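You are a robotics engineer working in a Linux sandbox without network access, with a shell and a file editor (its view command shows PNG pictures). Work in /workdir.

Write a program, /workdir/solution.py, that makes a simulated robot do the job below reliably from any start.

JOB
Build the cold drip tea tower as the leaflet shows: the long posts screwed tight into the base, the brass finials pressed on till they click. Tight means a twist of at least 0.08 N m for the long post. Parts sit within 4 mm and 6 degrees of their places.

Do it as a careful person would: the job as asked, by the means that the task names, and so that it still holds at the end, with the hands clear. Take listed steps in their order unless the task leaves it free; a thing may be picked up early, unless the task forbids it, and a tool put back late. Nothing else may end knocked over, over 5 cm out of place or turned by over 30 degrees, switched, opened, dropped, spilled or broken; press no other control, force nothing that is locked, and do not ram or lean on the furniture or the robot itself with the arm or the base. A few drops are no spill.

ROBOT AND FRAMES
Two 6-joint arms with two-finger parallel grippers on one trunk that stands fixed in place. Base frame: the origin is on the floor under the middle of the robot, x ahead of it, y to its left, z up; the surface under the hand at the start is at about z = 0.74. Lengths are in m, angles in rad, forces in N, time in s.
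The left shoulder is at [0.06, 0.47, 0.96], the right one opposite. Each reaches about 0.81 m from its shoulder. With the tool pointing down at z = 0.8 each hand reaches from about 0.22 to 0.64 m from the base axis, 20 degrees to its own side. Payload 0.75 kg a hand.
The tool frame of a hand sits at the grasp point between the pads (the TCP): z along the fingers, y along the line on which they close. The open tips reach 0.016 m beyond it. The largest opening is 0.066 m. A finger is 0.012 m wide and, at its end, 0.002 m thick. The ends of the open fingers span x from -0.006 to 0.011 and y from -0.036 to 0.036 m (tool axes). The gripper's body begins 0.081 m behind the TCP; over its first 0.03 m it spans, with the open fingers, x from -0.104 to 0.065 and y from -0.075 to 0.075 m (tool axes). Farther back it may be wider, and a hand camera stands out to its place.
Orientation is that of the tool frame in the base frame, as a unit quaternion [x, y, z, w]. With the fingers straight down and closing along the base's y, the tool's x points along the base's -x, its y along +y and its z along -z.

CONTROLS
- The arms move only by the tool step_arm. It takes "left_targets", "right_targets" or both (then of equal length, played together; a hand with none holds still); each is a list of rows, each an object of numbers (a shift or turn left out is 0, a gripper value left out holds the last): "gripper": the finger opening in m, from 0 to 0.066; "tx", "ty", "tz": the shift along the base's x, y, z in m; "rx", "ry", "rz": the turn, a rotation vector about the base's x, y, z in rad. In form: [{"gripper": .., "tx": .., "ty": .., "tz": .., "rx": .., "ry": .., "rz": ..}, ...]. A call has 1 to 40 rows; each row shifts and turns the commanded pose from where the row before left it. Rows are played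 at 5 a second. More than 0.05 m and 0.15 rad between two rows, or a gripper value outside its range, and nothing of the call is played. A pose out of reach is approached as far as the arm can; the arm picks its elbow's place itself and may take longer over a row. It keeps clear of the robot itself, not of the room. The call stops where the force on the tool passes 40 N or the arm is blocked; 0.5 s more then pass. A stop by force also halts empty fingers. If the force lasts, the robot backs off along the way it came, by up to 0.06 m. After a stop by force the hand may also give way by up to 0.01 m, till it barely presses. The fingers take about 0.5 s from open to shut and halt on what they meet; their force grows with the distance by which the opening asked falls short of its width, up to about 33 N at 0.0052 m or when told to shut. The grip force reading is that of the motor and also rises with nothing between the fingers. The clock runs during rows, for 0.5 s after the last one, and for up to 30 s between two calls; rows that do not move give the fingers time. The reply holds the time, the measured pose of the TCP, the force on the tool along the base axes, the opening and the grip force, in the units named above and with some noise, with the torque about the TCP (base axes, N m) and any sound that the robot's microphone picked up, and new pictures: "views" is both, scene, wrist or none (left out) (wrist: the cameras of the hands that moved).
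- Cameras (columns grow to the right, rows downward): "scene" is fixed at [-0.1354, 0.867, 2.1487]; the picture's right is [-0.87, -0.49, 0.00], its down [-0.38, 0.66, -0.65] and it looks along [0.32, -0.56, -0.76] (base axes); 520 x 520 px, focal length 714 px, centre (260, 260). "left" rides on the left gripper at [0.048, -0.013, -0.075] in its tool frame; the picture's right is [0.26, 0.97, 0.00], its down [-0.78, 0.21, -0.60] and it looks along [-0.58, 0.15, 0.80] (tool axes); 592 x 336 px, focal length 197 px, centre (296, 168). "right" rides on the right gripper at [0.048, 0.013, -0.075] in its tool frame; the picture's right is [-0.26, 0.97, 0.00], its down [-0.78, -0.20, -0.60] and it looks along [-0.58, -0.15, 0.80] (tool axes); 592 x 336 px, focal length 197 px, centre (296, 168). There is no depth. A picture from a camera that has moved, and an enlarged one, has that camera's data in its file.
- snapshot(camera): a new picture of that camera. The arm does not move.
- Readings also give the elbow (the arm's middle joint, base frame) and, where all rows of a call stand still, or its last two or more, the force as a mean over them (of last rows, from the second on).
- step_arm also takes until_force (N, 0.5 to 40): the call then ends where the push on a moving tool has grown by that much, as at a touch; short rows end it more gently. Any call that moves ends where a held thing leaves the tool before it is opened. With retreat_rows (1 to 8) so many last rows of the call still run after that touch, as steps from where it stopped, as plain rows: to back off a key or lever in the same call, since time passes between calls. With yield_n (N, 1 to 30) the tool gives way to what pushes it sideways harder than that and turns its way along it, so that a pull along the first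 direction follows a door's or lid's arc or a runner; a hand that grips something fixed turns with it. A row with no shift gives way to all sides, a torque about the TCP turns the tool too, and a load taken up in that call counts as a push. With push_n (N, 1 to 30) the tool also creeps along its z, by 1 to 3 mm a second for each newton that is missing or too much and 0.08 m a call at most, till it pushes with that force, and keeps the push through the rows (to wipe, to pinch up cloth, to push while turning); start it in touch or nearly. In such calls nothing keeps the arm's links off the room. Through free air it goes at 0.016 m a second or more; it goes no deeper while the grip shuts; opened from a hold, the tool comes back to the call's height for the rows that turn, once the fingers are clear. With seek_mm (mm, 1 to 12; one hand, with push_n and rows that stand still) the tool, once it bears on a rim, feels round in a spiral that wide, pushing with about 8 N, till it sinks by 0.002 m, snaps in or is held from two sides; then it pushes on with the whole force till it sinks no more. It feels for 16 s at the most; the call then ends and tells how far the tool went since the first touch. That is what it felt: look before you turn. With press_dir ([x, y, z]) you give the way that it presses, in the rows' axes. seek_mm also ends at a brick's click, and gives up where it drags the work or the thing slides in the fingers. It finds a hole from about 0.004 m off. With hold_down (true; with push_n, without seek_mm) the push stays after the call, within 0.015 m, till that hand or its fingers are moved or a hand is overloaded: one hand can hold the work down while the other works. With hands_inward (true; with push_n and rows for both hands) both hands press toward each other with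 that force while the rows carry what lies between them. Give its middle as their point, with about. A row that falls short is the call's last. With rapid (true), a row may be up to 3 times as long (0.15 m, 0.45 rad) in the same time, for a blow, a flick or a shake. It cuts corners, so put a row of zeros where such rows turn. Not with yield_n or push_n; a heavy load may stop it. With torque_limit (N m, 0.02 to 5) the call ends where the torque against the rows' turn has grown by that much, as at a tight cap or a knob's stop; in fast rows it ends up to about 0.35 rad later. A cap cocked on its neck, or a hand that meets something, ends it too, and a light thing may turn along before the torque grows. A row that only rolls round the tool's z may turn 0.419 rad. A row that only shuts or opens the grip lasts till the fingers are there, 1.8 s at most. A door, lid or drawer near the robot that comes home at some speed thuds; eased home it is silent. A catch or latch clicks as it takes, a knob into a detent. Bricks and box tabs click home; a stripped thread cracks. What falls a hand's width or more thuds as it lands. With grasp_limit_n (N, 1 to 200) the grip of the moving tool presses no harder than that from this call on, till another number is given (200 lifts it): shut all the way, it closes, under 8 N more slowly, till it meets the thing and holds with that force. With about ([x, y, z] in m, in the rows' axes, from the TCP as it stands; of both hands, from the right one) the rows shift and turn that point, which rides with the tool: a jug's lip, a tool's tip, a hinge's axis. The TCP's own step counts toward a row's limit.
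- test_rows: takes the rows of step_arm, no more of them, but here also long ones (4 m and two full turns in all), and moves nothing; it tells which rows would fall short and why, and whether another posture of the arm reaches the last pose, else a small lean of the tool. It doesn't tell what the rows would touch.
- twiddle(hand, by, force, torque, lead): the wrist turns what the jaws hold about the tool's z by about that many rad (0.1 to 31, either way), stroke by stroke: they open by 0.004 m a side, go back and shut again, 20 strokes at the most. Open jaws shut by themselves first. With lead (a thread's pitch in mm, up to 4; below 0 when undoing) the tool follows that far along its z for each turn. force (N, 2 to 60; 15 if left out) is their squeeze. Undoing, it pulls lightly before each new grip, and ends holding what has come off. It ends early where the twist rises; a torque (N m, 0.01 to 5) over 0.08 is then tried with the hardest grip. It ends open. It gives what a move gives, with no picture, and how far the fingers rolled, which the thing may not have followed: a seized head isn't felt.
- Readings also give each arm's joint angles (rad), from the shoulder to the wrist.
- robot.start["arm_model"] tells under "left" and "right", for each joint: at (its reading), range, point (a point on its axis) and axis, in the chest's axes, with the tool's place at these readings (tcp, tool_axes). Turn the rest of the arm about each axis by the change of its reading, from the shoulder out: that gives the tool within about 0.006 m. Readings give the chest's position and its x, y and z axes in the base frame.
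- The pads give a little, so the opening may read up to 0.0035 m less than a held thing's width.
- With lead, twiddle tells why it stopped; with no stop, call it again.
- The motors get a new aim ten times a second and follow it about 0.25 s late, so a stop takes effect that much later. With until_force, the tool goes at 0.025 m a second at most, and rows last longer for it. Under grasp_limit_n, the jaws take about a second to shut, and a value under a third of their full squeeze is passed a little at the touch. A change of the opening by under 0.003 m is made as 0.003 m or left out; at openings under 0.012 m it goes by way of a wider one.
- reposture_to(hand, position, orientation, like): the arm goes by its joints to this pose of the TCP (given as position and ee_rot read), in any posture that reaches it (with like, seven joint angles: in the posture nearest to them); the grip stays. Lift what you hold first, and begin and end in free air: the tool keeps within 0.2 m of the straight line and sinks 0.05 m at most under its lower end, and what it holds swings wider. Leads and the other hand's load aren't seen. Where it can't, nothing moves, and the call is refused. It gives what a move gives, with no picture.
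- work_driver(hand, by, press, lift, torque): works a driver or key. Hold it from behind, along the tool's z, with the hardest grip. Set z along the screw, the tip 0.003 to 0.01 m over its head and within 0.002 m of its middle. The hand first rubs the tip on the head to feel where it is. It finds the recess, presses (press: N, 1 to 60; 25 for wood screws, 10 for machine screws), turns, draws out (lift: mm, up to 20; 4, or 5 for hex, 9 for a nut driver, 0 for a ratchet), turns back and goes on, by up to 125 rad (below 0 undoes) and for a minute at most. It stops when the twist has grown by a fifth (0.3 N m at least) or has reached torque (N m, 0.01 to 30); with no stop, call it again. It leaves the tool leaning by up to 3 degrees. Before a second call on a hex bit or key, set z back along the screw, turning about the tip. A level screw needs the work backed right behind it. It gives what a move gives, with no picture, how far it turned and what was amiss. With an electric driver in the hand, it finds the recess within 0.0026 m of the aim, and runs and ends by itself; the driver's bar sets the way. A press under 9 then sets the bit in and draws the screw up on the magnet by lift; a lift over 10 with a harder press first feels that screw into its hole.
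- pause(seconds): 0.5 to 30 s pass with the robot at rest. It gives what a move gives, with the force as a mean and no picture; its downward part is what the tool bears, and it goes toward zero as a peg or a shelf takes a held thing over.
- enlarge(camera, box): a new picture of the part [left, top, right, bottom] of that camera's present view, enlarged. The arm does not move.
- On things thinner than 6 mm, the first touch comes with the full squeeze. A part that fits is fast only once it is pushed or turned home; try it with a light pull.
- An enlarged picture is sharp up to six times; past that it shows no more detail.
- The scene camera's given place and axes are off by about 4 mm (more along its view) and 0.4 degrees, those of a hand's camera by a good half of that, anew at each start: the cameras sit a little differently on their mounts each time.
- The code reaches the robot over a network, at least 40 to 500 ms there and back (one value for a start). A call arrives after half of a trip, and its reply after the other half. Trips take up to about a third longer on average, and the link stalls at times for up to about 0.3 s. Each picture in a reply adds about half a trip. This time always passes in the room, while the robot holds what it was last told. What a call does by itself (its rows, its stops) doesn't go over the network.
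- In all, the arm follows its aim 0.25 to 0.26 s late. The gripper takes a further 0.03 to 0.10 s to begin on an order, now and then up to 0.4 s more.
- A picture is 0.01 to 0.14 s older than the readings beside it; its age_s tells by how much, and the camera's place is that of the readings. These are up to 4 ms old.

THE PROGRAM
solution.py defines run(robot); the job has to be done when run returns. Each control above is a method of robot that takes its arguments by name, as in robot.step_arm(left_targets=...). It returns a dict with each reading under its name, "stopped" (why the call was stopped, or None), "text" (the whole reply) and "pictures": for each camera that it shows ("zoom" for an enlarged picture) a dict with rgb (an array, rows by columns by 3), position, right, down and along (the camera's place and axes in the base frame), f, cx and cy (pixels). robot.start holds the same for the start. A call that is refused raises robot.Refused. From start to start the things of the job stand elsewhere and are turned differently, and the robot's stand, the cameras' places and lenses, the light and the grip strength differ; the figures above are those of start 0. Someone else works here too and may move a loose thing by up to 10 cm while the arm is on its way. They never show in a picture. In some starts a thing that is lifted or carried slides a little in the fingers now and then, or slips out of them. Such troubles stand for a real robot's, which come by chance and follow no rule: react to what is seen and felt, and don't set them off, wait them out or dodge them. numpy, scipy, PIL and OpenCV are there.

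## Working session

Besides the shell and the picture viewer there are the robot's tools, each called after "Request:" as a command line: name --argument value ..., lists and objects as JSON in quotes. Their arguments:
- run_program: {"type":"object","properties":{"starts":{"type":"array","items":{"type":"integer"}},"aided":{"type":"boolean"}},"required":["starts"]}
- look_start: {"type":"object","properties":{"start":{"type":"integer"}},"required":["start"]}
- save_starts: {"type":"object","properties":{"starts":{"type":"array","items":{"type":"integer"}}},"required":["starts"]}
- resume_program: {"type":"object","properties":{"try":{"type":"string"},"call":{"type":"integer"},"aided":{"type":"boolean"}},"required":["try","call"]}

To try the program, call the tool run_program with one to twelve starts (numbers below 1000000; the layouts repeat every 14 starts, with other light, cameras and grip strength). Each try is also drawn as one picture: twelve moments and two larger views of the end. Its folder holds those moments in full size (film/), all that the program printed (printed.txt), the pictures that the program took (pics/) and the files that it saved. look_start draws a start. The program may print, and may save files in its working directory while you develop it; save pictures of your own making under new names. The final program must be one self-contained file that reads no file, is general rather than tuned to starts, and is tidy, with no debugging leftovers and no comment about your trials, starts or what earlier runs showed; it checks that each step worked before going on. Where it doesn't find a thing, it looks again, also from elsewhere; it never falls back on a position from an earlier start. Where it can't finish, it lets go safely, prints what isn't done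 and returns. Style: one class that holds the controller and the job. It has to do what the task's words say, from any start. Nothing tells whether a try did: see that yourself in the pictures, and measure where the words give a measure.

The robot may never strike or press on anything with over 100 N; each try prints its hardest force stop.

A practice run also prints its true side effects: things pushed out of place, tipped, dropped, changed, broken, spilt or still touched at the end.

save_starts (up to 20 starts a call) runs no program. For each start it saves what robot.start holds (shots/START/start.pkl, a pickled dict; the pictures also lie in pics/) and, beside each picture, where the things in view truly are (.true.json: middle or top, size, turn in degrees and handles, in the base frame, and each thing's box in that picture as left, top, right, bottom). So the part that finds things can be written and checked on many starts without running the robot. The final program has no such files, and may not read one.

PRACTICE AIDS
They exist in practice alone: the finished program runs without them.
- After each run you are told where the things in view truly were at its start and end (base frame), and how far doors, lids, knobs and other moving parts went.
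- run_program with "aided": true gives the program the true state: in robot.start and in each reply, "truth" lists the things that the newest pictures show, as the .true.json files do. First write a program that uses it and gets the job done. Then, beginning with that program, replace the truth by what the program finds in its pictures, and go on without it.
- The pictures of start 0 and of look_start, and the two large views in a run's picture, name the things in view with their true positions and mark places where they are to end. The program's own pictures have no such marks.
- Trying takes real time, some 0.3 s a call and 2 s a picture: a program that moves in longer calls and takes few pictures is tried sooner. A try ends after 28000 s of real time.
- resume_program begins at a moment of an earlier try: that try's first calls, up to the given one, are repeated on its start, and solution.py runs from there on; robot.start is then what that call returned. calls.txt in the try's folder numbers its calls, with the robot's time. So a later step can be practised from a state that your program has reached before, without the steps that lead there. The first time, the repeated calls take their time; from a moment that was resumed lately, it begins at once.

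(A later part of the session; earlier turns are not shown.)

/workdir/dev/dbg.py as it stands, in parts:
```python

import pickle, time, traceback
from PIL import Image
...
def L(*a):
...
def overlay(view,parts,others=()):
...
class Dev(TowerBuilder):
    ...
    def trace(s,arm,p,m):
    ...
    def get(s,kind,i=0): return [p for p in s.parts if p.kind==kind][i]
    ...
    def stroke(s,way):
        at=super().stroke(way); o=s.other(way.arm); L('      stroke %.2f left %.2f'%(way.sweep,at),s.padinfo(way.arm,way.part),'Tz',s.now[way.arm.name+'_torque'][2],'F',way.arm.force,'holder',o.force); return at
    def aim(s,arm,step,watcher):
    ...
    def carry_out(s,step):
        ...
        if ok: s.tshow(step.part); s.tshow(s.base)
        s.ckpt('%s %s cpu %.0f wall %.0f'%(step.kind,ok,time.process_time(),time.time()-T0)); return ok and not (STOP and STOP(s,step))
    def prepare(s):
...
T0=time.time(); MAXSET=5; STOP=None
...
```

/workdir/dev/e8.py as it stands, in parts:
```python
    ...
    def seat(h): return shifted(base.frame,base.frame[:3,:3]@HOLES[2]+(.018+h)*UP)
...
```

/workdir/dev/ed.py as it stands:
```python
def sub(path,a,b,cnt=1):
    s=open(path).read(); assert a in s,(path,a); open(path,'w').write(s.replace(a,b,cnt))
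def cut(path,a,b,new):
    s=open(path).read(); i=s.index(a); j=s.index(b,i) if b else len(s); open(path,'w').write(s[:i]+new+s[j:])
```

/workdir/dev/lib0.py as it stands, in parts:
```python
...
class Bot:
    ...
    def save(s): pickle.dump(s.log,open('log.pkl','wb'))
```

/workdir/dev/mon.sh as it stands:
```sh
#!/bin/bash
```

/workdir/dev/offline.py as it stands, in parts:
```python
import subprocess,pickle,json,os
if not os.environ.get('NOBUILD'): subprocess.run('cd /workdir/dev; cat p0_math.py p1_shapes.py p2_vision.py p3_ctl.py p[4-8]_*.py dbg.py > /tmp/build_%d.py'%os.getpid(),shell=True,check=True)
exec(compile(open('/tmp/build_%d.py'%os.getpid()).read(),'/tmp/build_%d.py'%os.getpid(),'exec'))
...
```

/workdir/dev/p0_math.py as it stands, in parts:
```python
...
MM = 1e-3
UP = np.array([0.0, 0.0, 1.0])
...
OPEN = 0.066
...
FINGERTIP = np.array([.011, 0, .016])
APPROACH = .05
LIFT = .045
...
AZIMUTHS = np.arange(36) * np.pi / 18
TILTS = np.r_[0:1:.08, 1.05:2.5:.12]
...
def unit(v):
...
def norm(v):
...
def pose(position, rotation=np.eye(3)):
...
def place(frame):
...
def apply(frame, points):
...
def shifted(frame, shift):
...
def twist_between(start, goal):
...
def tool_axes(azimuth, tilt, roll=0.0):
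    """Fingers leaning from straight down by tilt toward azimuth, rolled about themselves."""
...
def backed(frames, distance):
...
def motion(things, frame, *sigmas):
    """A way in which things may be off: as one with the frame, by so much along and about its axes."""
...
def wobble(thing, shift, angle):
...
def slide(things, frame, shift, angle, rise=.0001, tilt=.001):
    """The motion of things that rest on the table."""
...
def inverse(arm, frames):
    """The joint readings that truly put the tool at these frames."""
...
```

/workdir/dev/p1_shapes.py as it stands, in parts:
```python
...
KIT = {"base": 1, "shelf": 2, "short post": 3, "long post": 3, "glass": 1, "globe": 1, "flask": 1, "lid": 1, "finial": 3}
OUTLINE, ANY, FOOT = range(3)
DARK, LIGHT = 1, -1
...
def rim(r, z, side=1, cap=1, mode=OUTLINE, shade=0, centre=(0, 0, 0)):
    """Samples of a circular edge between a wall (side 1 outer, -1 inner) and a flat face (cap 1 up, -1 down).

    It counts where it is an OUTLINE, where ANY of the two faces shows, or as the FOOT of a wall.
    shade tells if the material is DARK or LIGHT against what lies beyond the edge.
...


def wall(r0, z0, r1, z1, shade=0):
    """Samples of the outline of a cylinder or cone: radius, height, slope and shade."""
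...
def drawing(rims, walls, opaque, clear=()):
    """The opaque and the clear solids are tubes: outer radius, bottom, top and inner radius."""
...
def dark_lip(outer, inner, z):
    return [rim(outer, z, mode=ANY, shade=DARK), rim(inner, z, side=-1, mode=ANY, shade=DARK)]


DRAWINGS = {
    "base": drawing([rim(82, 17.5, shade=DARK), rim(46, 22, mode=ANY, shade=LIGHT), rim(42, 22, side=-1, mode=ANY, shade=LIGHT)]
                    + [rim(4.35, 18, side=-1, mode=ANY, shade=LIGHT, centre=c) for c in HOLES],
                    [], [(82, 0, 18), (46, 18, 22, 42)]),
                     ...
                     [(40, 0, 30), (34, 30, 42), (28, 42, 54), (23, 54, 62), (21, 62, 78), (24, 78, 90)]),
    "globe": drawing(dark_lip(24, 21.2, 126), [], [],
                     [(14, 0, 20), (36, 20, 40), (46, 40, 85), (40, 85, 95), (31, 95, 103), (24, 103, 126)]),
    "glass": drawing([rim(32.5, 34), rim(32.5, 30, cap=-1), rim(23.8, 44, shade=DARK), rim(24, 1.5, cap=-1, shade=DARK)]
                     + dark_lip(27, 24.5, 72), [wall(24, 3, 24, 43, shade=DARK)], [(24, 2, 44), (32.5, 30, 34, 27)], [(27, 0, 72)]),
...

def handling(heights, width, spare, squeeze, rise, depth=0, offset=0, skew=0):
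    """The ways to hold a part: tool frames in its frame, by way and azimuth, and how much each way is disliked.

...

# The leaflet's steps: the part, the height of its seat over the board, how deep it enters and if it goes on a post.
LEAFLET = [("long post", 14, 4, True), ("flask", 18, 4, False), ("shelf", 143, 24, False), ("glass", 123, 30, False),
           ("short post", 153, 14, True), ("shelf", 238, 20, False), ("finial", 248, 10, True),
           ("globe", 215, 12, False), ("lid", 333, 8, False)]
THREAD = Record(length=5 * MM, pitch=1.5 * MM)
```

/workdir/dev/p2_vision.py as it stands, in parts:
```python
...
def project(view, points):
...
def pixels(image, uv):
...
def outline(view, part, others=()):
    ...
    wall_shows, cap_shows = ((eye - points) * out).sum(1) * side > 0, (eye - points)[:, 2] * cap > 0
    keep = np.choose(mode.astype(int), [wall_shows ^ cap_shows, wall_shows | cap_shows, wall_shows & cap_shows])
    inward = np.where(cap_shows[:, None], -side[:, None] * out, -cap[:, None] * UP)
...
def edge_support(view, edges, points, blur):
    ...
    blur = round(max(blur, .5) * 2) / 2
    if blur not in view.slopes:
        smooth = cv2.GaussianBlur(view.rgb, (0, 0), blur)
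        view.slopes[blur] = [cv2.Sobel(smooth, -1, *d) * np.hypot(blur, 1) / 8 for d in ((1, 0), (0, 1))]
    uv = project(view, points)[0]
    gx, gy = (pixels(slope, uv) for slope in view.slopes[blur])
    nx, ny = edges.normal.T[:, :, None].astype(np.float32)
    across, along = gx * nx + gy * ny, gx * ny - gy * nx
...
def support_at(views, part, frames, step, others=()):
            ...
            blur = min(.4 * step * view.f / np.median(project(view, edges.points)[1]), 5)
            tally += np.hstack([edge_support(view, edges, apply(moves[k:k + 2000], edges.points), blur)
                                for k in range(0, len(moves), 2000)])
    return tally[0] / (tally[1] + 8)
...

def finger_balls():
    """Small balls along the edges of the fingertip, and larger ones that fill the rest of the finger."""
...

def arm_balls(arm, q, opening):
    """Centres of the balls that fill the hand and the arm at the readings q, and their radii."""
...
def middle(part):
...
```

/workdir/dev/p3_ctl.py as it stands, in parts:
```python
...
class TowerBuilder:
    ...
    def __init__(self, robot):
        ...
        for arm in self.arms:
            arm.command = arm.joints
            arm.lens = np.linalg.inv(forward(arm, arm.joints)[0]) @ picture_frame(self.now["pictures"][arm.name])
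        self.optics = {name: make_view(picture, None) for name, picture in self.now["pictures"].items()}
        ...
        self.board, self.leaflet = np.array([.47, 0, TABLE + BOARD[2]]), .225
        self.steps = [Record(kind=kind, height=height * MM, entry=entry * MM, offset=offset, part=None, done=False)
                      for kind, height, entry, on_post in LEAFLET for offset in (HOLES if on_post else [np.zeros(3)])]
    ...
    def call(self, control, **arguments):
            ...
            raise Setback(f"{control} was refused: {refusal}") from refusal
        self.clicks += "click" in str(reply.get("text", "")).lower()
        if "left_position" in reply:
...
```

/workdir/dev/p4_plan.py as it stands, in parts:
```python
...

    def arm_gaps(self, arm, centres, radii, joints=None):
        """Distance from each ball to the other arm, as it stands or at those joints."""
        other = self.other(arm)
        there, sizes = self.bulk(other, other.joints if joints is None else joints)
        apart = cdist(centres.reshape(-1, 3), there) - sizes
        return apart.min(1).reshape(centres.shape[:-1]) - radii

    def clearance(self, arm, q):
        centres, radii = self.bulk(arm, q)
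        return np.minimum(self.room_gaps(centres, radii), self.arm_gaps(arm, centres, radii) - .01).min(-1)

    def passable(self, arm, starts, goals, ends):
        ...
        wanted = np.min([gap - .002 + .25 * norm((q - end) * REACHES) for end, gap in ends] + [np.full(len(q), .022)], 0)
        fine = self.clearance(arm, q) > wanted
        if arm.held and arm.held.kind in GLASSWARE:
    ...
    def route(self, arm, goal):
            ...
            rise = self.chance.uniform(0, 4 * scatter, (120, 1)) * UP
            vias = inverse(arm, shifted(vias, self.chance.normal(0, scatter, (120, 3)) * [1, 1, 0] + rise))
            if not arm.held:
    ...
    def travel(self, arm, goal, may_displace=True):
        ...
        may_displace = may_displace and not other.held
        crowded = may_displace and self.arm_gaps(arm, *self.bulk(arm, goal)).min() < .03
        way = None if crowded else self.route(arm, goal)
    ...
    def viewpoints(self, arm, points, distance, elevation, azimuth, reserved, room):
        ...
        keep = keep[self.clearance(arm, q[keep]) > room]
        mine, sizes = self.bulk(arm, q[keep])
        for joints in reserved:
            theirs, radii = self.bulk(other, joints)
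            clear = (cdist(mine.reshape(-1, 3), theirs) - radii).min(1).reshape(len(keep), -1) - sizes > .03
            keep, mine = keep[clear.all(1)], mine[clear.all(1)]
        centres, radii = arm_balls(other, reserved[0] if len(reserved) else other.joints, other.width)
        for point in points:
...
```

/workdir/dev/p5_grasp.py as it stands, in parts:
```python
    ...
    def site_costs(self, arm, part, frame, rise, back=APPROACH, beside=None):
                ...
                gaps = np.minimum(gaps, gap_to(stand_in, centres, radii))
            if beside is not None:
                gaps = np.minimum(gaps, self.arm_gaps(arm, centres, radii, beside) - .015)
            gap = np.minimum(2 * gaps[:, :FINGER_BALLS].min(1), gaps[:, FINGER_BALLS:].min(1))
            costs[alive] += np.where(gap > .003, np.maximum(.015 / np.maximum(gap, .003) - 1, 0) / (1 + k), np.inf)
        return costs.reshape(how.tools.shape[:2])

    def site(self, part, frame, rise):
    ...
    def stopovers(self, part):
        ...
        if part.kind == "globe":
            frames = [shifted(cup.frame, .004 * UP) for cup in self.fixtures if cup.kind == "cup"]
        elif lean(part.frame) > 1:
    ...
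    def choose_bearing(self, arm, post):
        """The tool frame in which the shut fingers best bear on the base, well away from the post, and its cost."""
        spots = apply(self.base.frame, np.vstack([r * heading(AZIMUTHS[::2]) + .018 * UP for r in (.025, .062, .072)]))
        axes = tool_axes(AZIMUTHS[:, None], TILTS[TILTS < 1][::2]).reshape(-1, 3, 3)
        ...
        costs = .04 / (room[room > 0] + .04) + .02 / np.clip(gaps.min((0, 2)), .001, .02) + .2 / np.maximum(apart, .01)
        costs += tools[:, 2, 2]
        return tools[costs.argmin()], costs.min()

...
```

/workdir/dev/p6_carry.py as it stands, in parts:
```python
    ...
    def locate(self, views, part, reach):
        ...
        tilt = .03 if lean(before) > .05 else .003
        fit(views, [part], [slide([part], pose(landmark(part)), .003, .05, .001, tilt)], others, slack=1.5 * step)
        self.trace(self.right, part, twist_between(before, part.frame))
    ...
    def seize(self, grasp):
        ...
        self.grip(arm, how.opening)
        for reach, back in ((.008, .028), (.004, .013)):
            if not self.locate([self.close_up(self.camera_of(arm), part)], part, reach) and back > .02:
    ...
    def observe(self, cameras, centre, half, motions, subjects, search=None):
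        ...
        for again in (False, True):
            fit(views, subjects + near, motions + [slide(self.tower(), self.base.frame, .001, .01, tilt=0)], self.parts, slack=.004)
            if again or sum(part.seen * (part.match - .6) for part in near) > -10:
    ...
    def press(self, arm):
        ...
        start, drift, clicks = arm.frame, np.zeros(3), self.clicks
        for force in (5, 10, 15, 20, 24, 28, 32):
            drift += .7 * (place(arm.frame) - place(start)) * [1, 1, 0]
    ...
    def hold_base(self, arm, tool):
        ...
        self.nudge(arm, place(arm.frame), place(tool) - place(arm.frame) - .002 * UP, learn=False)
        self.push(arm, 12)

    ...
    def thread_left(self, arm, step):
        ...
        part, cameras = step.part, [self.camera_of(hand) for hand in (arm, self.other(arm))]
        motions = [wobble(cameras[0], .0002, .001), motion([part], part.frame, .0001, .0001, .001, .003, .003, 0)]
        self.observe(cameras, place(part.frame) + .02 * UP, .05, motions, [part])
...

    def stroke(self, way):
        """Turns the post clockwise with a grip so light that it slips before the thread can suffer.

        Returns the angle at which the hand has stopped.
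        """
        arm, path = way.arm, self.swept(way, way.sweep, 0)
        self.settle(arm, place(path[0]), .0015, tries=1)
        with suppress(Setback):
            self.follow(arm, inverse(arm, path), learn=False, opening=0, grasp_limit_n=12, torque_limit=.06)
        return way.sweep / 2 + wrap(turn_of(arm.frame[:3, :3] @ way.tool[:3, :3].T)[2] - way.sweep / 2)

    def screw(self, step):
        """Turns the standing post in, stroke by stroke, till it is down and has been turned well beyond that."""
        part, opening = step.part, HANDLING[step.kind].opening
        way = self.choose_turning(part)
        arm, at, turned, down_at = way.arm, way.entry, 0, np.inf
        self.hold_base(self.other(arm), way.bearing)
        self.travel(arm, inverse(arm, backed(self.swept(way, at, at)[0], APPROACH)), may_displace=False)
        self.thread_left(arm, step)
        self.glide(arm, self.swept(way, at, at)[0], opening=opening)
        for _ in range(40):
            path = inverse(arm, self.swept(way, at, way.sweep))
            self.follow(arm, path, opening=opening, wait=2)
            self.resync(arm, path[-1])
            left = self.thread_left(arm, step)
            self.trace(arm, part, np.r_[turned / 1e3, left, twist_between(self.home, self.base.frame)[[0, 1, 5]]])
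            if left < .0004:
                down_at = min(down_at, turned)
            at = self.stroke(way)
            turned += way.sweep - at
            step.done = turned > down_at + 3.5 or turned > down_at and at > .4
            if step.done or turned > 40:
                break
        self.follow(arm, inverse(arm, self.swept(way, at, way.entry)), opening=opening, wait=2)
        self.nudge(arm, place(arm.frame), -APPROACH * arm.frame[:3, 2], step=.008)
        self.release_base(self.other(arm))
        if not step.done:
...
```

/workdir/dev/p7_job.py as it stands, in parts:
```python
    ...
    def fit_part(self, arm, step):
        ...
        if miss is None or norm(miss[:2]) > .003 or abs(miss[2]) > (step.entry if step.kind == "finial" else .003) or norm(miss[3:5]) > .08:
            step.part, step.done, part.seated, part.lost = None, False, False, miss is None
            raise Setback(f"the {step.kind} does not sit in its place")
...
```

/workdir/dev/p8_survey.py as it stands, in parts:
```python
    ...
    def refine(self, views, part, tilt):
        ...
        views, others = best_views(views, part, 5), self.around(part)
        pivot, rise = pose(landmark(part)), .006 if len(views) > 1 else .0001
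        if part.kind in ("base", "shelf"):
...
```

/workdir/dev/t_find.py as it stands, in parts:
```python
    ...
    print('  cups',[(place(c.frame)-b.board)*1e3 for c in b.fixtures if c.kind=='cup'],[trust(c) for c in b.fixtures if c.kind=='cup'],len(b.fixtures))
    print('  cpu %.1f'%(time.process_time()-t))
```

```bash
cd /workdir/dev; mkdir -p old/v5; cp p*.py dbg.py old/v5/; pkill -f mon.sh; cat > /tmp/e.py <<'E'
exec(open('/workdir/dev/ed.py').read())
sub('p1_shapes.py','OUTLINE, ANY, FOOT = range(3)','OUTLINE, FACE, FOOT = range(3)')
s=open('p1_shapes.py').read().replace('mode=ANY','mode=FACE').replace('It counts where it is an OUTLINE, where ANY of the two faces shows, or as the FOOT of a wall.','It counts where it is an OUTLINE, wherever the flat FACE shows, or as the FOOT of a wall.'); open('p1_shapes.py','w').write(s)
cut('p1_shapes.py','    "globe": drawing(','    "glass": drawing(','''    "globe": drawing(dark_lip(24, 21.2, 126) + [rim(33.8, 40, mode=FACE), rim(33.8, 36, cap=-1), rim(27, 28, cap=-1)],
                     [wall(27, 29, 27, 35), wall(2, 1, 4.5, 7)],
                     [(2.5, 0, 4), (5, 4, 28), (27, 28, 36), (33.5, 36, 44), (38, 44, 51), (43, 51, 58), (46, 58, 84),
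                      (39, 84, 94), (29, 94, 104), (24, 104, 126, 21.2)]),
''')
sub('p2_vision.py','[wall_shows ^ cap_shows, wall_shows | cap_shows, wall_shows & cap_shows])','[wall_shows ^ cap_shows, unit(eye - points)[:, 2] * cap > .1, wall_shows & cap_shows])')
sub('p2_vision.py','''    if blur not in view.slopes:
        smooth = cv2.GaussianBlur(view.rgb, (0, 0), blur)
        view.slopes[blur] = [cv2.Sobel(smooth, -1, *d) * np.hypot(blur, 1) / 8 for d in ((1, 0), (0, 1))]
    uv = project(view, points)[0]
    gx, gy = (pixels(slope, uv) for slope in view.slopes[blur])
''','''    if blur not in view.slopes:
        smooth = cv2.GaussianBlur(view.rgb, (0, 0), blur)
        view.slopes = {blur: [(8 * cv2.Sobel(smooth, -1, *d)).astype(np.int16) for d in ((1, 0), (0, 1))]}
    uv = project(view, points)[0]
    gx, gy = (pixels(slope, uv) * np.float32(np.hypot(blur, 1) / 64) for slope in view.slopes[blur])
''')
sub('p2_vision.py','''apply(moves[k:k + 2000], edges.points), blur)
                                for k in range(0, len(moves), 2000)])''','''apply(moves[k:k + 1000], edges.points), blur)
                                for k in range(0, len(moves), 1000)])''')
E
python3 /tmp/e.py; cat > t_fitg.py <<'E'
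exec(open('/workdir/dev/offline.py').read())
import sys
from scipy.optimize import minimize
D=[]
for k in (5,10,13):
    P,F,V,T=pickle.load(open(f'/workdir/runs/026_start{k}/G.pkl','rb'))
    vs=[]
    for v in V:
        v.rgb=v.rgb.astype(np.float32); v.slopes={}
        if v.tag=='globe' and not any(norm(place(v.camera.frame)-place(w.camera.frame))<.002 for w in vs): vs.append(v)
    p=[p for p in P if p.kind=='globe'][0]; p.drawing=DRAWINGS['globe']; D.append((p,vs))
S=[(2.5, 0, 4), (5, 4, 28), (26.5, 29, 36), (33.3, 37, 44), (38, 44, 51), (43, 51, 58), (46, 58, 84),(39, 84, 94), (29, 94, 104), (24, 104, 126, 21.2)]
x=[33.8,40,33.8,36,27,28]
def mk(x): return drawing(dark_lip(24,21.2,126)+[rim(x[0],x[1],mode=FACE),rim(x[2],x[3],cap=-1),rim(x[4],x[5],cap=-1)],[wall(2,1,4.5,7)],S)
for it in range(3):
    for p,vs in D:
        p.drawing=mk(x)
        for sl in (.006,.003): fit(vs,[p],[slide([p],p.frame,.005,0,.003,.003)]+[wobble(w.camera,.0007,.002) for w in vs],slack=sl)
        print(middle(p)*1e3,p.seen,p.match)
    for j,kw in enumerate((dict(mode=FACE),dict(cap=-1),dict(cap=-1))):
        best=[]
        for dr in np.arange(-1.5,1.6,.25):
            for dz in np.arange(-3,3.1,.25):
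                tot=0
                for p,vs in D:
                    q=Record(**vars(p)); q.drawing=drawing([rim(x[2*j]+dr,x[2*j+1]+dz,**kw)],[],S[5:])
                    e0=None
                    for v in vs:
                        e=outline(v,Record(**{**vars(p),'drawing':drawing([rim(x[2*j],x[2*j+1],**kw)],[],S)})) if not hasattr(v,'e%d%d'%(it,j)) else getattr(v,'e%d%d'%(it,j))
                        setattr(v,'e%d%d'%(it,j),e)
                        if len(e.points)<3: continue
                        loc=apply(np.linalg.inv(p.frame),e.points); loc[:,:2]*=1+dr/x[2*j]; loc[:,2]+=dz*MM
                        uv=project(v,apply(p.frame,loc))[0]
                        g=pixels(v.rgb,(uv+.5*e.normal)[None])-pixels(v.rgb,(uv-.5*e.normal)[None]); tot+=np.minimum(norm(g),30).sum()
                best.append((tot,dr,dz))
        best.sort(reverse=True); print(j,[(round(t),x[2*j]+a,x[2*j+1]+b) for t,a,b in best[:4]]); x[2*j]+=best[0][1]; x[2*j+1]+=best[0][2]
print(x)
n=0
for p,vs in D:
    for v in vs: Image.fromarray(overlay(v,[p])).save('/tmp/h_%02d.png'%n); n+=1
E
python3 t_fitg.py; python3 mont.py /tmp/m.png 3 1 /tmp/h_0[0-8].png
```

```text
[ 380.8 -168.5  813.1] 397 0.6876574307304786
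[ 351.5 -350.   812.8] 374 0.9197860962566845
[ 439.5 -393.1  813. ] 460 0.8195652173913044
0 [(2635, np.float64(34.3), np.float64(40.25)), (2629, np.float64(33.8), np.float64(40.0)), (2621, np.float64(34.05), np.float64(40.0)), (2618, np.float64(33.55), np.float64(39.75))]
1 [(4172, np.float64(33.8), np.float64(36.0)), (4171, np.float64(33.55), np.float64(35.75)), (4091, np.float64(33.3), np.float64(35.5)), (4087, np.float64(34.05), np.float64(36.25))]
2 [(2556, np.float64(25.5), np.float64(26.5)), (2537, np.float64(25.75), np.float64(26.75)), (2522, np.float64(26.0), np.float64(27.0)), (2495, np.float64(26.25), np.float64(27.25))]
[ 381.  -168.4  813.1] 394 0.751269035532995
[ 351.5 -350.1  812.8] 377 0.9098143236074271
[ 439.5 -393.2  813.1] 463 0.8552915766738661
0 [(2904, np.float64(34.05), np.float64(40.0)), (2892, np.float64(34.3), np.float64(40.25)), (2859, np.float64(33.8), np.float64(39.75)), (2839, np.float64(34.55), np.float64(40.5))]
1 [(4195, np.float64(34.05), np.float64(36.0)), (4167, np.float64(33.8), np.float64(35.75)), (4153, np.float64(33.8), np.float64(36.0)), (4137, np.float64(34.05), np.float64(36.25))]
2 [(2324, np.float64(25.25), np.float64(26.25)), (2321, np.float64(25.0), np.float64(26.0)), (2315, np.float64(25.5), np.float64(26.5)), (2295, np.float64(25.75), np.float64(26.75))]
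[ 381.2 -168.1  812.9] 396 0.75
[ 351.5 -349.8  812.5] 376 0.9122340425531915
[ 439.8 -393.4  812.9] 463 0.857451403887689
0 [(2875, np.float64(34.05), np.float64(40.0)), (2861, np.float64(33.8), np.float64(39.75)), (2850, np.float64(34.3), np.float64(40.0)), (2843, np.float64(34.55), np.float64(40.25))]
1 [(4360, np.float64(34.05), np.float64(36.0)), (4330, np.float64(33.8), np.float64(35.75)), (4308, np.float64(34.3), np.float64(36.25)), (4246, np.float64(34.05), np.float64(35.75))]
2 [(2227, np.float64(25.0), np.float64(26.0)), (2225, np.float64(25.25), np.float64(26.25)), (2220, np.float64(25.5), np.float64(26.25)), (2220, np.float64(25.75), np.float64(26.5))]
[np.float64(34.05), np.float64(40.0), np.float64(34.05), np.float64(36.0), np.float64(25.0), np.float64(26.0)]
```

View /tmp/m.png

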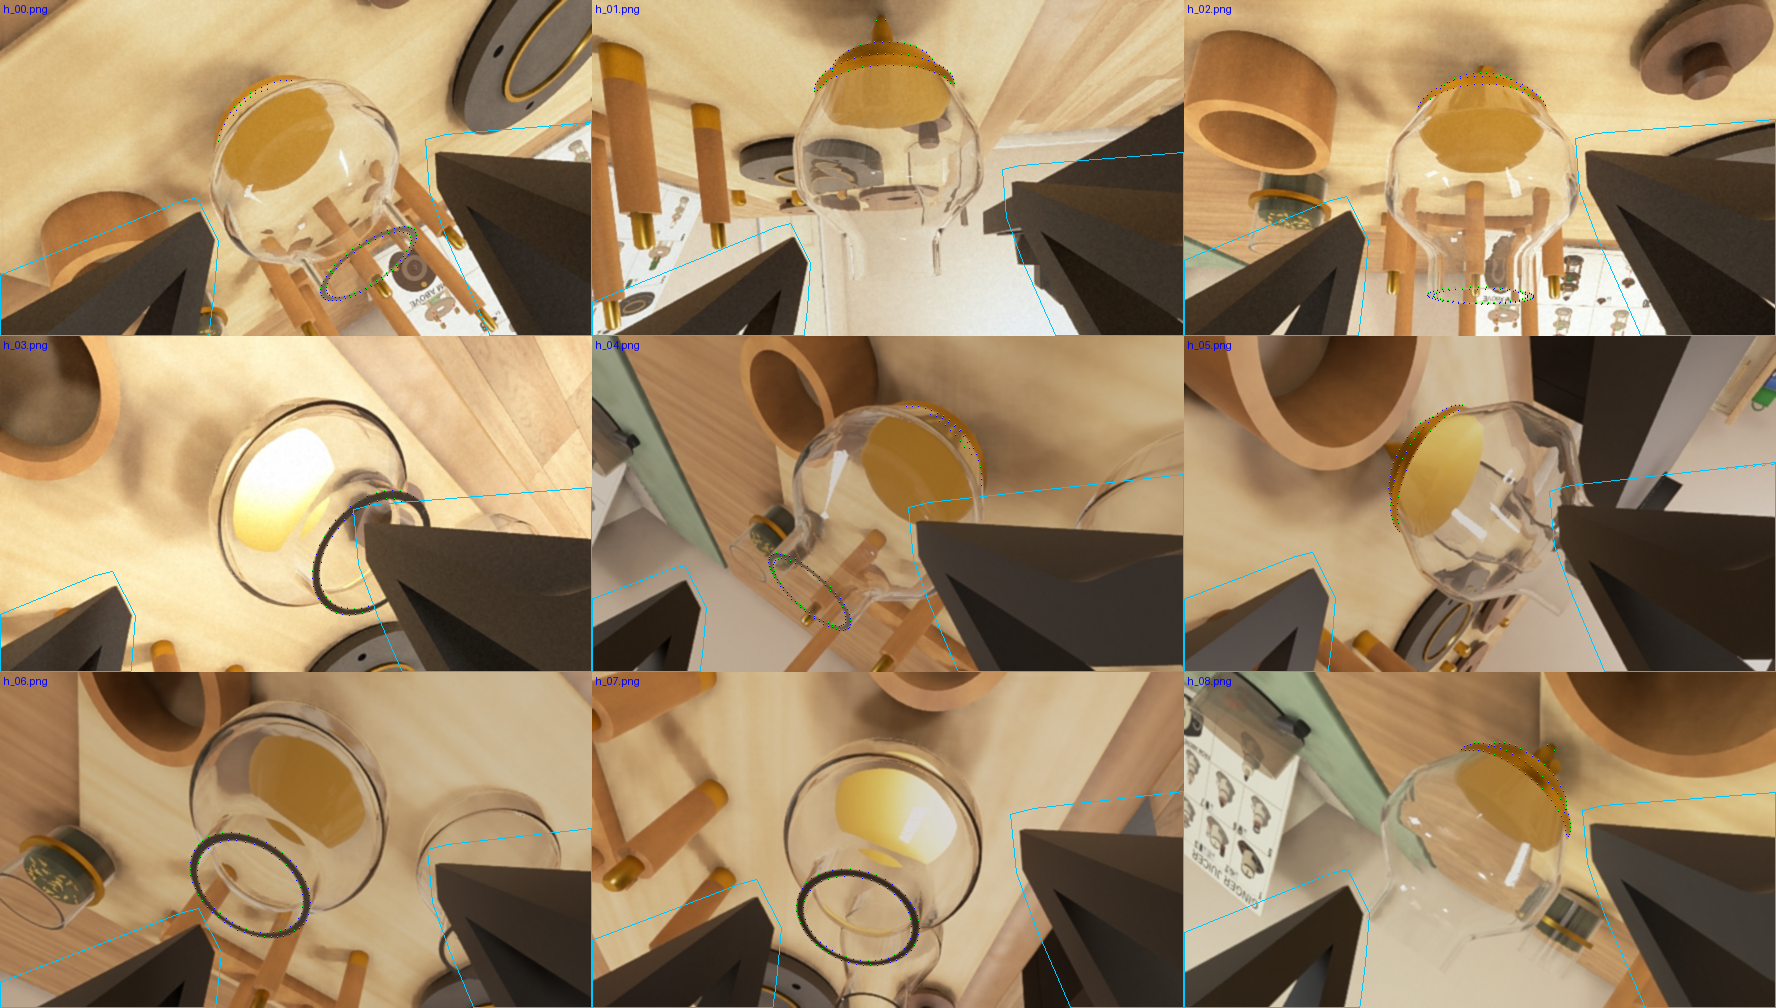

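```bash
cd /workdir/dev; cat > /tmp/e.py <<'E'
exec(open('/workdir/dev/ed.py').read())
cut('p1_shapes.py','    "globe": drawing(','    "glass": drawing(','''    "globe": drawing(dark_lip(24, 21.2, 126) + [rim(34, 40, mode=FACE), rim(34, 36, cap=-1), rim(25.5, 26.5, cap=-1)],
                     [wall(2, 1, 4.5, 7)],
                     [(2.5, 0, 4), (5, 4, 27), (25.5, 27, 36), (33.5, 36, 44), (38, 44, 51), (43, 51, 58), (46, 58, 84),
                      (39, 84, 94), (29, 94, 104), (24, 104, 126, 21.2)]),
''')
cut('p1_shapes.py','def handling(','# The leaflet','''def handling(heights, width, spare, squeeze, rise, depth=6, offset=0, skew=0, lip=-np.inf):
    """The ways to hold a part: tool frames in its frame, by way and azimuth, and how much each way is disliked.

    It is gripped at one of the heights, where it is that wide, and comes in from rise above its seat.
    depth moves the grip toward the fingertips and offset off the axis; skew centres a tilted finger in a hole.
    Clear glass shows only to a camera that is above its lip.
    """
    ways = [(height, tilt, roll, side) for height in heights for tilt in TILTS
            for roll in (0, np.pi) for side in {offset, -offset}]
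    height, tilt, roll, side = np.array(ways).T[:, :, None]
    axes = tool_axes(AZIMUTHS, tilt, roll)
    pad = np.stack([3.5 + skew * tilt * np.cos(roll), side, np.full_like(side, depth)], -1)
    tools = pose(MM * (height[..., None] * UP - (axes @ pad[..., None])[..., 0]), axes)
    blind = np.clip((lip + 20 - apply(tools, LENS[None])[..., 0, 2] / MM) / 5, 0, 6)
    return Record(tools=tools, width=MM * width, opening=min(MM * (width + spare), OPEN), squeeze=squeeze, rise=MM * rise,
                  dislike=1.5 * (roll > 0) + .025 * np.abs(height - heights[0]) + 2 * np.maximum(tilt - .8, 0) + blind)


HANDLING = {
    "long post": handling((68, 85, 105), 18.8, 16, 200, 35),
    "short post": handling((55, 70), 18.8, 16, 200, 40),
    "shelf": handling((5,), 55, 12, 200, 50, depth=8, offset=53.5, skew=8),
    "flask": handling((76, 82), 44, 16, 20, 170, lip=90),
    "glass": handling((55, 62), 54, 12, 20, 60, depth=3),
    "globe": handling((117,), 48, 18, 25, 60, lip=126),
    "finial": handling((16,), 23, 14, 200, 35, depth=10),
    "lid": handling((25.5,), 19, 16, 15, 35, depth=10),
}

''')
sub('p1_shapes.py','("globe", 215, 12, False), ("lid", 333, 8, False)','("globe", 212, 10, False), ("lid", 330, 8, False)')
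sub('p1_shapes.py','THREAD = Record(length=5 * MM, pitch=1.5 * MM)','THREAD = Record(length=5 * MM, angle=23.5)')
sub('p0_math.py','APPROACH = .05','LENS = np.array([.048, 0, -.075])\nAPPROACH = .05')
sub('p5_grasp.py','shifted(cup.frame, .004 * UP)','shifted(cup.frame, .001 * UP)')
sub('p3_ctl.py','self.clicks += "click" in str(reply.get("text", "")).lower()','self.clicks += any(sound in str(reply.get("heard")) for sound in ("snap", "click"))')
sub('p3_ctl.py','''                arm.command = arm.joints
                raise''','''                for each in self.arms:
                    each.command = each.joints
                raise''')
sub('p3_ctl.py','part=None, done=False)','part=None, turned=0, done=False)')
# balls
cut('p2_vision.py','def finger_balls','def arm_balls','''def finger_edges():
    """Small balls along the edges of a finger."""
    balls = []
    for z, size in ((15, 1), (9, 1), (3, 2), (-5, 3), (-14, 4), (-25, 6), (-38, 9), (-55, 11)):
        x0, x1, y0, y1 = (np.interp(-z, -FINGER[:, 0], column) for column in FINGER.T[1:])
        across = (y0 + size, y1 - size) if size < 9 else ((y0 + y1) / 2,)
        balls += [(x, y, z, size) for x in (x0 + size, x1 - size) for y in across]
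    return np.array(balls)


FINGER_EDGES = finger_edges()
FINGER_CORE = np.array([(5, 1.5, 14.5, 1.5), (3, 5, -3, 5), (2, 8, -17, 7), (0, 12, -35, 10), (0, 15, -55, 12), (-3, 15, -70, 18)])
EDGE_BALLS = 2 * len(FINGER_EDGES)
FINGER_BALLS = EDGE_BALLS + 2 * len(FINGER_CORE)


def hand_balls(opening, side):
    """Balls (x, y, z, radius) in the tool frame that fill the hand; the fingers' edges and cores come first."""
    fingers = [(balls + [0, opening / 2 / MM, 0, 0]) * [1, sign, 1, 1] for balls in (FINGER_EDGES, FINGER_CORE) for sign in (1, -1)]
    balls = [(x, y, -95, 18) for x in (-12, 8) for y in (-62, -38, -13, 13, 38, 62)]
    balls += [(55, -13 * side, -85, 16), (32, -13 * side, -87, 10), (-45, 0, -110, 16)]
    balls += [(x, y, z, 20) for x, z in ((-75, -112), (-92, -100)) for y in (-8, 8)]
    balls += [(0, 0, -120, 32), (0, 0, -150, 36), (0, 0, -180, 38), (0, 0, -210, 38)]
    return MM * np.vstack(fingers + [balls])


''')
cut('p4_plan.py','    def arm_gaps','    def clearance','''    def arm_gaps(self, arm, centres, radii, joints=None):
        """Distance from each set of balls to the other arm, as it stands or at those joints."""
        other = self.other(arm)
        there, sizes = (balls[EDGE_BALLS:] for balls in self.bulk(other, other.joints if joints is None else joints))
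        gaps = [(cdist(one[EDGE_BALLS:], there) - sizes - radii[EDGE_BALLS:, None]).min() for one in centres]
        return np.array(gaps) - .015

''')
sub('p4_plan.py','return np.minimum(self.room_gaps(centres, radii), self.arm_gaps(arm, centres, radii) - .01).min(-1)','return np.minimum(self.room_gaps(centres, radii).min(-1), self.arm_gaps(arm, centres, radii))')
sub('p4_plan.py','self.arm_gaps(arm, *self.bulk(arm, goal)).min() < .03','self.arm_gaps(arm, *self.bulk(arm, goal[None]))[0] < .02')
cut('p4_plan.py','        mine, sizes = self.bulk(arm, q[keep])','        centres, radii = arm_balls(other','''        for joints in reserved:
            keep = keep[self.arm_gaps(arm, *self.bulk(arm, q[keep]), joints) > .02]
''')
sub('p4_plan.py','''        fine = self.clearance(arm, q) > wanted''','''        fine = np.concatenate([self.clearance(arm, q[k:k + 500]) for k in range(0, len(q), 500)]) > wanted''')
sub('p4_plan.py','''            vias = inverse(arm, shifted(vias, self''','''            vias = backed(vias, self.chance.uniform(0, 2 * scatter, (120, 1)))
            vias = inverse(arm, shifted(vias, self''')
sub('p5_grasp.py','''            if beside is not None:
                gaps = np.minimum(gaps, self.arm_gaps(arm, centres, radii, beside) - .015)
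            gap = np.minimum(2 * gaps[:, :FINGER_BALLS].min(1), gaps[:, FINGER_BALLS:].min(1))
''','''            gap = np.minimum(2 * gaps[:, :FINGER_BALLS].min(1), gaps[:, FINGER_BALLS:].min(1))
            if beside is not None:
                gap = np.minimum(gap, self.arm_gaps(arm, centres, radii, beside) - .005)
''')
sub('p5_grasp.py','''        costs += tools[:, 2, 2]
''','''        costs += tools[:, 2, 2] + 20 * norm((apply(tools, FINGERTIP[None])[:, 0] - place(self.base.frame))[:, :2])
''')
sub('p5_grasp.py','for r in (.025, .062, .072)','for r in (.012, .028, .06, .072)')
# carry
sub('p6_carry.py','slide(self.tower(), self.base.frame, .001, .01, tilt=0)','slide(self.tower(), self.base.frame, .001, .01, 0, 0)')
sub('p6_carry.py','slide([part], pose(landmark(part)), .003, .05, .001, tilt)','slide([part], pose(landmark(part)), .003, .05, .0015, tilt)')
sub('p6_carry.py','((.008, .028), (.004, .013))','((.012, .028), (.004, .013))')
sub('p6_carry.py','(5, 10, 15, 20, 24, 28, 32)','(6, 11, 16, 20, 24)')
sub('p6_carry.py','self.push(arm, 12)','self.push(arm, 14)')
sub('p6_carry.py','''        motions = [wobble(cameras[0], .0002, .001), motion([part], part.frame, .0001, .0001, .001, .003, .003, 0)]''','''        motions = [motion(cameras[:1], pose(place(cameras[0].frame)), .0002, .0002, .002, .001, .001, .001),
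                   motion([part], part.frame, .0001, .0001, .001, .003, .003, 0)]''')
cut('p6_carry.py','    def stroke',None,'''    def stroke(self, way):
        """Turns the post clockwise with a grip so light that it slips before the thread can suffer."""
        arm, path = way.arm, self.swept(way, way.sweep, 0)
        self.settle(arm, place(path[0]), .0015, tries=1)
        self.grip(arm, 0, grasp_limit_n=12)
        if abs(arm.width - HANDLING["long post"].width) > .007:
            raise Setback("the post is not between the fingers")
        self.follow(arm, inverse(arm, path), learn=False)

    def screw(self, step):
        """Turns the standing post in, stroke by stroke, till it is down and sinks no more though it is turned on."""
        part, opening = step.part, HANDLING[step.kind].opening
        way = self.choose_turning(part)
        arm, at, lefts = way.arm, way.entry, []
        self.hold_base(self.other(arm), way.bearing)
        self.travel(arm, inverse(arm, backed(self.swept(way, at, at)[0], APPROACH)), may_displace=False)
        self.thread_left(arm, step)
        self.glide(arm, self.swept(way, at, at)[0], opening=opening)
        span = int(np.ceil(4 / way.sweep))
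        while not step.done and len(lefts) * way.sweep < 2 * THREAD.angle:
            path = inverse(arm, self.swept(way, at, way.sweep))
            self.follow(arm, path, opening=opening, wait=2)
            self.resync(arm, path[-1])
            lefts.append(self.thread_left(arm, step))
            self.trace(arm, part, np.r_[step.turned / 1e3, lefts[-1], twist_between(self.home, self.base.frame)[[0, 1, 5]]])
            self.stroke(way)
            at, step.turned = 0, step.turned + way.sweep
            stalled = len(lefts) > span and lefts[-1 - span] - lefts[-1] < .0005
            step.done = stalled and lefts[-1] < .002 and step.turned > THREAD.angle + 4
        self.follow(arm, inverse(arm, self.swept(way, at, way.entry)), opening=opening, wait=2)
        self.nudge(arm, place(arm.frame), -APPROACH * arm.frame[:3, 2], step=.008)
        self.release_base(self.other(arm))
        if not step.done:
            raise Setback("the post does not screw in")
        part.frame = shifted(self.seat_of(step), -THREAD.length * UP)
''')
sub('p7_job.py','step.part, step.done, part.seated, part.lost = None, False, False, miss is None','step.part, step.done, part.seated, part.lost = None, False, False, miss is None')
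sub('p8_survey.py','''        pivot, rise = pose(landmark(part)), .006 if len(views) > 1 else .0001''','''        pivot, rise = pose(landmark(part)), .0001 if len(views) == 1 else .006 if tilt else .001''')
sub('dbg.py',"at=super().stroke(way); o=s.other(way.arm); L('      stroke %.2f left %.2f'%(way.sweep,at)","super().stroke(way); o=s.other(way.arm); L('      stroke %.2f'%way.sweep")
sub('dbg.py',"'holder',o.force); return at","'holder',o.force)")
sub('dbg.py',"'%s %s cpu %.0f wall %.0f'%(step.kind,ok,time.process_time(),time.time()-T0)","'%s %s cpu %.0f wall %.0f mem %d'%(step.kind,ok,time.process_time(),time.time()-T0,resource.getrusage(0).ru_maxrss/1024)")
sub('dbg.py',"import pickle, time, traceback","import pickle, time, traceback, resource")
sub('t_find.py',"print('  cpu %.1f'%(time.process_time()-t))","print('  cpu %.1f mem %d'%(time.process_time()-t,resource.getrusage(0).ru_maxrss/1024))")
E
python3 /tmp/e.py; ls ../runs | grep 023 | tr '\n' ' '; (OMP_NUM_THREADS=1 python3 t_find.py 0 2 4 9 11 12 > /tmp/f1.txt 2>&1 &) ; OMP_NUM_THREADS=1 timeout 560 python3 t_grasp.py 0 1 2 3 4 5 6 2>&1 | cut -c1-220; cat /tmp/f1.txt
```

```text
023_start14 023_start15 023_start16 023_start17 023_start18 023_start19 023_start21 023_start22 023_start23 023_start25 023_start26 023_start27 == start 0 [435. -90. 750.]
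long post   r c0.6 tilt 0.64>0.64 az -10>10 | turn r c5.5 sweep 180 tilt 0.08 h 91 bear [-124.5   48.2   23. ] tilt 0.80 cpu 21.2
long post   r c0.3 tilt 0.56>0.56 az 60>20 | turn l c5.2 sweep 120 tilt 0.64 h 75 bear [ 43.6 -65.   23. ] tilt 0.80 cpu 9.1
long post   r c0.3 tilt 0.56>0.56 az -10>100 | turn r c4.3 sweep 180 tilt 0.48 h 75 bear [ 62.3 112.9  23. ] tilt 0.80 cpu 5.5
lid         l c3.9 tilt 1.05>1.05 az -10>-60 cpu 0.2
== start 1 [435.  10. 750.]
long post   r c0.6 tilt 0.64>0.64 az -10>50 | turn l c9.8 sweep 70 tilt 0.40 h 112 bear [-115.5  -39.9   23. ] tilt 0.80 cpu 17.5
long post   r c0.4 tilt 0.64>0.64 az 60>50 | turn l c5.0 sweep 130 tilt 0.56 h 75 bear [ 43.6 -65.   23. ] tilt 0.80 cpu 8.1
long post   r c0.3 tilt 0.56>0.56 az 60>90 | turn r c4.6 sweep 140 tilt 0.56 h 75 bear [48.3 85.  23. ] tilt 0.80 cpu 5.1
lid none known
== start 2 [485.  10. 750.]
long post   r c0.6 tilt 0.72>0.72 az 50>40 | turn l c11.4 sweep 60 tilt 0.56 h 112 bear [-137.2  -25.9   23. ] tilt 0.80 cpu 13.6
long post   r c0.5 tilt 0.72>0.72 az 60>60 | turn l c4.9 sweep 140 tilt 0.64 h 75 bear [ 43.6 -65.   23. ] tilt 0.80 cpu 5.7
long post   r c0.4 tilt 0.64>0.64 az 30>80 | turn r c4.7 sweep 160 tilt 0.56 h 75 bear [ 62.3 112.9  23. ] tilt 0.80 cpu 3.2
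flask      no way is found to bring the flask to its place pick 0.4 put inf cpu 5.7
lid        no way is found to bring the lid to its place pick inf put 1.4 cpu 0.3
== start 3 [485.  10. 750.]
long post   r c0.6 tilt 0.80>0.80 az 50>30 | turn r c13.0 sweep 40 tilt 0.80 h 75 bear [-102.7   66.1   23. ] tilt 0.80 cpu 13.6
long post   r c0.5 tilt 0.72>0.72 az 60>60 | turn l c4.9 sweep 140 tilt 0.64 h 75 bear [ 43.6 -65.   23. ] tilt 0.80 cpu 5.4
long post   r c0.4 tilt 0.64>0.64 az 30>80 | turn r c4.7 sweep 160 tilt 0.56 h 75 bear [ 62.3 112.9  23. ] tilt 0.80 cpu 3.1
flask      no way is found to bring the flask to its place pick 0.5 put inf cpu 2.7
lid        no way is found to bring the lid to its place pick inf put 1.4 cpu 0.3
== start 4 [485. -90. 750.]
long post   r c0.6 tilt 0.64>0.64 az -10>20 | turn r c7.9 sweep 90 tilt 0.32 h 92 bear [-124.5   48.2   23. ] tilt 0.80 cpu 16.5
long post   r c0.3 tilt 0.56>0.56 az 40>70 | turn l c5.9 sweep 100 tilt 0.72 h 75 bear [ 43.6 -65.   23. ] tilt 0.80 cpu 7.1
long post   r c0.4 tilt 0.56>0.56 az -10>-10 | turn r c4.3 sweep 180 tilt 0.48 h 75 bear [ 44.8 131.8  23. ] tilt 0.80 cpu 4.4
lid         l c4.7 tilt 1.05>1.05 az -70>-50 cpu 0.2
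== start 5 [485.  60. 750.]
long post   r c1.8 tilt 0.80>0.80 az 20>50 | turn l c11.4 sweep 60 tilt 0.40 h 112 bear [-133.   -28.4   23. ] tilt 0.80 cpu 14.6
long post   r c0.8 tilt 0.80>0.80 az 60>60 | turn l c5.5 sweep 130 tilt 0.56 h 92 bear [ 40.3 -68.2  23. ] tilt 0.80 cpu 6.1
long post   r c0.5 tilt 0.56>0.56 az 30>50 | turn r c5.3 sweep 120 tilt 0.64 h 75 bear [48.3 85.  23. ] tilt 0.80 cpu 4.2
== start 6 [435.  10. 750.]
long post   r c0.4 tilt 0.64>0.64 az 60>50 | turn l c10.0 sweep 70 tilt 0.40 h 112 bear [-126.   -21.8   23. ] tilt 0.80 cpu 24.8
long post   r c0.4 tilt 0.64>0.64 az 60>50 | turn l c5.0 sweep 130 tilt 0.56 h 75 bear [ 43.6 -65.   23. ] tilt 0.80 cpu 11.6
long post   r c0.4 tilt 0.64>0.64 az 60>90 | turn r c4.6 sweep 140 tilt 0.56 h 75 bear [48.3 85.  23. ] tilt 0.80 cpu 6.6
Traceback (most recent call last):
  File "/workdir/dev/t_find.py", line 3, in <module>
    b,scene,views=load(st); t=time.process_time(); print('start',st)
                  ~~~~^^^^
  File "<string>", line 4, in load
FileNotFoundError: [Errno 2] No such file or directory: '/workdir/runs/023_start0/V.pkl'
```

```bash
cd /workdir/dev; export OMP_NUM_THREADS=1; (python3 t_find.py 14 16 18 23 25 26 > /tmp/f1.txt 2>&1 &) ; python3 t_why.py 2 flask put; python3 t_why.py 2 lid; python3 t_why.py 9 finial;  timeout 400 python3 t_grasp.py 7 8 9 10 11 12 13 2>&1 | cut -c1-220; cat /tmp/f1.txt; python3 tab.py
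```

```text
put
    left gap 1.3 room 0.18 tilt 0.48 az -40 z89 station 0 long post ball 77 [  8.  13. -95.  18.]
    left gap 1.0 room 0.19 tilt 0.48 az -50 z89 station 0 long post ball 77 [  8.  13. -95.  18.]
    left gap -0.9 room 0.01 tilt 0.40 az -60 ROLL z80 station 0 long post ball 71 [-12.  13. -95.  18.]
    right gap -1.5 room 0.19 tilt 0.56 az 60 z89 station 0 long post ball 76 [  8. -13. -95.  18.]
    right gap -3.4 room 0.00 tilt 0.48 az 50 z83 station 0 long post ball 76 [  8. -13. -95.  18.]
    right gap -3.7 room 0.06 tilt 0.96 az 60 ROLL z83 station 0 long post ball 76 [  8. -13. -95.  18.]
before 0 long post
    left unreachable -0.1540417391205331
    right gap -2.3 room 0.00 tilt 0.88 az 30 ROLL z29 station 2 short post ball 72 [-12.  38. -95.  18.]
before 1 long post
    left unreachable -0.1540417391205331
    right gap -2.3 room 0.00 tilt 0.88 az 30 ROLL z29 station 2 short post ball 72 [-12.  38. -95.  18.]
before 3 flask
    left unreachable -0.1540417391205331
    right gap -2.3 room 0.00 tilt 0.88 az 30 ROLL z29 station 2 short post ball 72 [-12.  38. -95.  18.]
before 6 short post
    left unreachable -0.1540417391205331
    right gap -15.9 room 0.00 tilt 0.88 az 30 ROLL z29 station 3 shelf ball 74 [  8. -62. -95.  18.]
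before 9 shelf
    left unreachable -0.1540417391205331
    right gap -15.9 room 0.00 tilt 0.88 az 30 ROLL z29 station 3 shelf ball 74 [  8. -62. -95.  18.]
before 13 globe
    left unreachable -0.1540417391205331
    right gap -15.9 room 0.00 tilt 0.88 az 30 ROLL z29 station 3 shelf ball 74 [  8. -62. -95.  18.]
before 0 long post
    left gap -9.4 room 0.01 tilt 0.87 az -13 z10 station 0 room ball 1 [-0.4 17.4 15.   1. ]
    left gap -12.1 room 0.00 tilt 0.87 az -31 z10 station 0 room ball 1 [-0.4 17.4 15.   1. ]
    right unreachable -0.3041499323936372
before 1 long post
    left gap -9.4 room 0.01 tilt 0.87 az -13 z10 station 0 room ball 1 [-0.4 17.4 15.   1. ]
    left gap -12.1 room 0.00 tilt 0.87 az -31 z10 station 0 room ball 1 [-0.4 17.4 15.   1. ]
    right unreachable -0.3041499323936372
before 3 flask
    left gap -9.4 room 0.01 tilt 0.87 az -13 z10 station 0 room ball 1 [-0.4 17.4 15.   1. ]
    left gap -12.1 room 0.00 tilt 0.87 az -31 z10 station 0 room ball 1 [-0.4 17.4 15.   1. ]
    right unreachable -0.3041499323936372
before 6 short post
    left gap -9.4 room 0.01 tilt 0.87 az -13 z10 station 0 room ball 1 [-0.4 17.4 15.   1. ]
    left gap -12.1 room 0.00 tilt 0.87 az -31 z10 station 0 room ball 1 [-0.4 17.4 15.   1. ]
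    right unreachable -0.3041499323936372
before 9 shelf
    left gap -9.4 room 0.01 tilt 0.87 az -13 z10 station 0 room ball 1 [-0.4 17.4 15.   1. ]
    left gap -12.1 room 0.00 tilt 0.87 az -31 z10 station 0 room ball 1 [-0.4 17.4 15.   1. ]
    right unreachable -0.3041499323936372
before 13 globe
    left gap 16.2 room 0.40 tilt 0.32 az -10 ROLL z24 station 0 self ball 56 [ 5.  16.5 14.5  1.5]
    left gap 16.2 room 0.20 tilt 0.32 az -20 ROLL z24 station 0 self ball 56 [ 5.  16.5 14.5  1.5]
    right gap 15.5 room 0.05 tilt 0.88 az 40 ROLL z20 station 0 self ball 56 [ 5.  16.5 14.5  1.5]
    right gap 15.4 room 0.25 tilt 0.96 az 40 ROLL z19 station 0 self ball 56 [ 5.  16.5 14.5  1.5]
start 14
   base:2/0 shelf:3/0 shelf:2/0 short post:2/0 short post:2/0 short post:2/0 long post:2/0 long post:2/0 long post:2/0 glass:1/0 globe:2/0 flask:2/0 lid:3/0 finial:3/0 finial:2/0 finial:3/0
  cups [array([ -83.7, -350.2,    0. ])] [0.0] 15
  cpu 41.7 mem 396
start 16
   base:2/0 shelf:1/0 shelf:2/0 short post:3/0 short post:3/0 short post:3/0 long post:3/0 long post:3/0 long post:3/0 glass:4/0 globe:3/0 flask:3/0 lid:3/0 finial:2/0 finial:2/0 finial:2/0
  cups [array([ -86.4, -350.5,    1.7])] [np.float64(0.7418918918918919)] 15
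  cpu 38.3 mem 413
start 18
    look right [ 380.6 -470.3  750. ] ['finial']
    look left [380.6 289.7 750. ] ['finial']
    look right [ 380.6 -280.3  750. ] ['finial']
    look right [ 600.6 -470.3  750. ] ['finial']
    inspect finial [ 651.4 -340.   761.6]
    inspect finial [ 348.5 -459.9  763. ]
    inspect finial [ 318.9 -444.1  766. ]
    look left [600.6 289.7 750. ] ['finial']
    look left [600.6  99.7 750. ] ['finial']
    look right [600.6  99.7 750. ] ['finial']
    look right [600.6 -90.3 750. ] ['finial']
    look left [600.6 -90.3 750. ] ['finial']
    look left [380.6  99.7 750. ] ['finial']
    look right [380.6  99.7 750. ] ['finial']
    look right [380.6 -90.3 750. ] ['finial']
    look left [380.6 -90.3 750. ] ['finial']
    look right [ 600.6 -280.3  750. ] ['finial']
    inspect finial [ 651.4 -340.   761.6]
    inspect finial [ 348.5 -459.9  763. ]
    inspect finial [ 318.9 -444.1  766. ]
   base:4/0 shelf:4/0 shelf:4/0 short post:4/0 short post:4/0 short post:4/0 long post:4/0 long post:4/0 long post:4/0 glass:5/0 globe:4/0 flask:4/0 lid:4/0 finial:5/0 finial:4/0 finial:LOST
  cups [array([ -85.6, -349.5,    2. ])] [np.float64(0.689727463312369)] 15
  cpu 149.1 mem 454
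start 23
no base
start 25
no base
Traceback (most recent call last):
  File "/workdir/dev/t_find.py", line 3, in <module>
    b,scene,views=load(st); t=time.process_time(); print('start',st)
                  ~~~~^^^^
  File "<string>", line 4, in load
FileNotFoundError: [Errno 2] No such file or directory: '/workdir/runs/023_start26/V.pkl'Traceback (most recent call last):
  File "/workdir/dev/tab.py", line 7, in <module>
    for t in json.load(open(f'shots/{s}/pics/000_{c}.true.json'))['things']:
                       ~~~~^^^^^^^^^^^^^^^^^^^^^^^^^^^^^^^^^^^^^
FileNotFoundError: [Errno 2] No such file or directory: 'shots/0/pics/000_scene.true.json'
```

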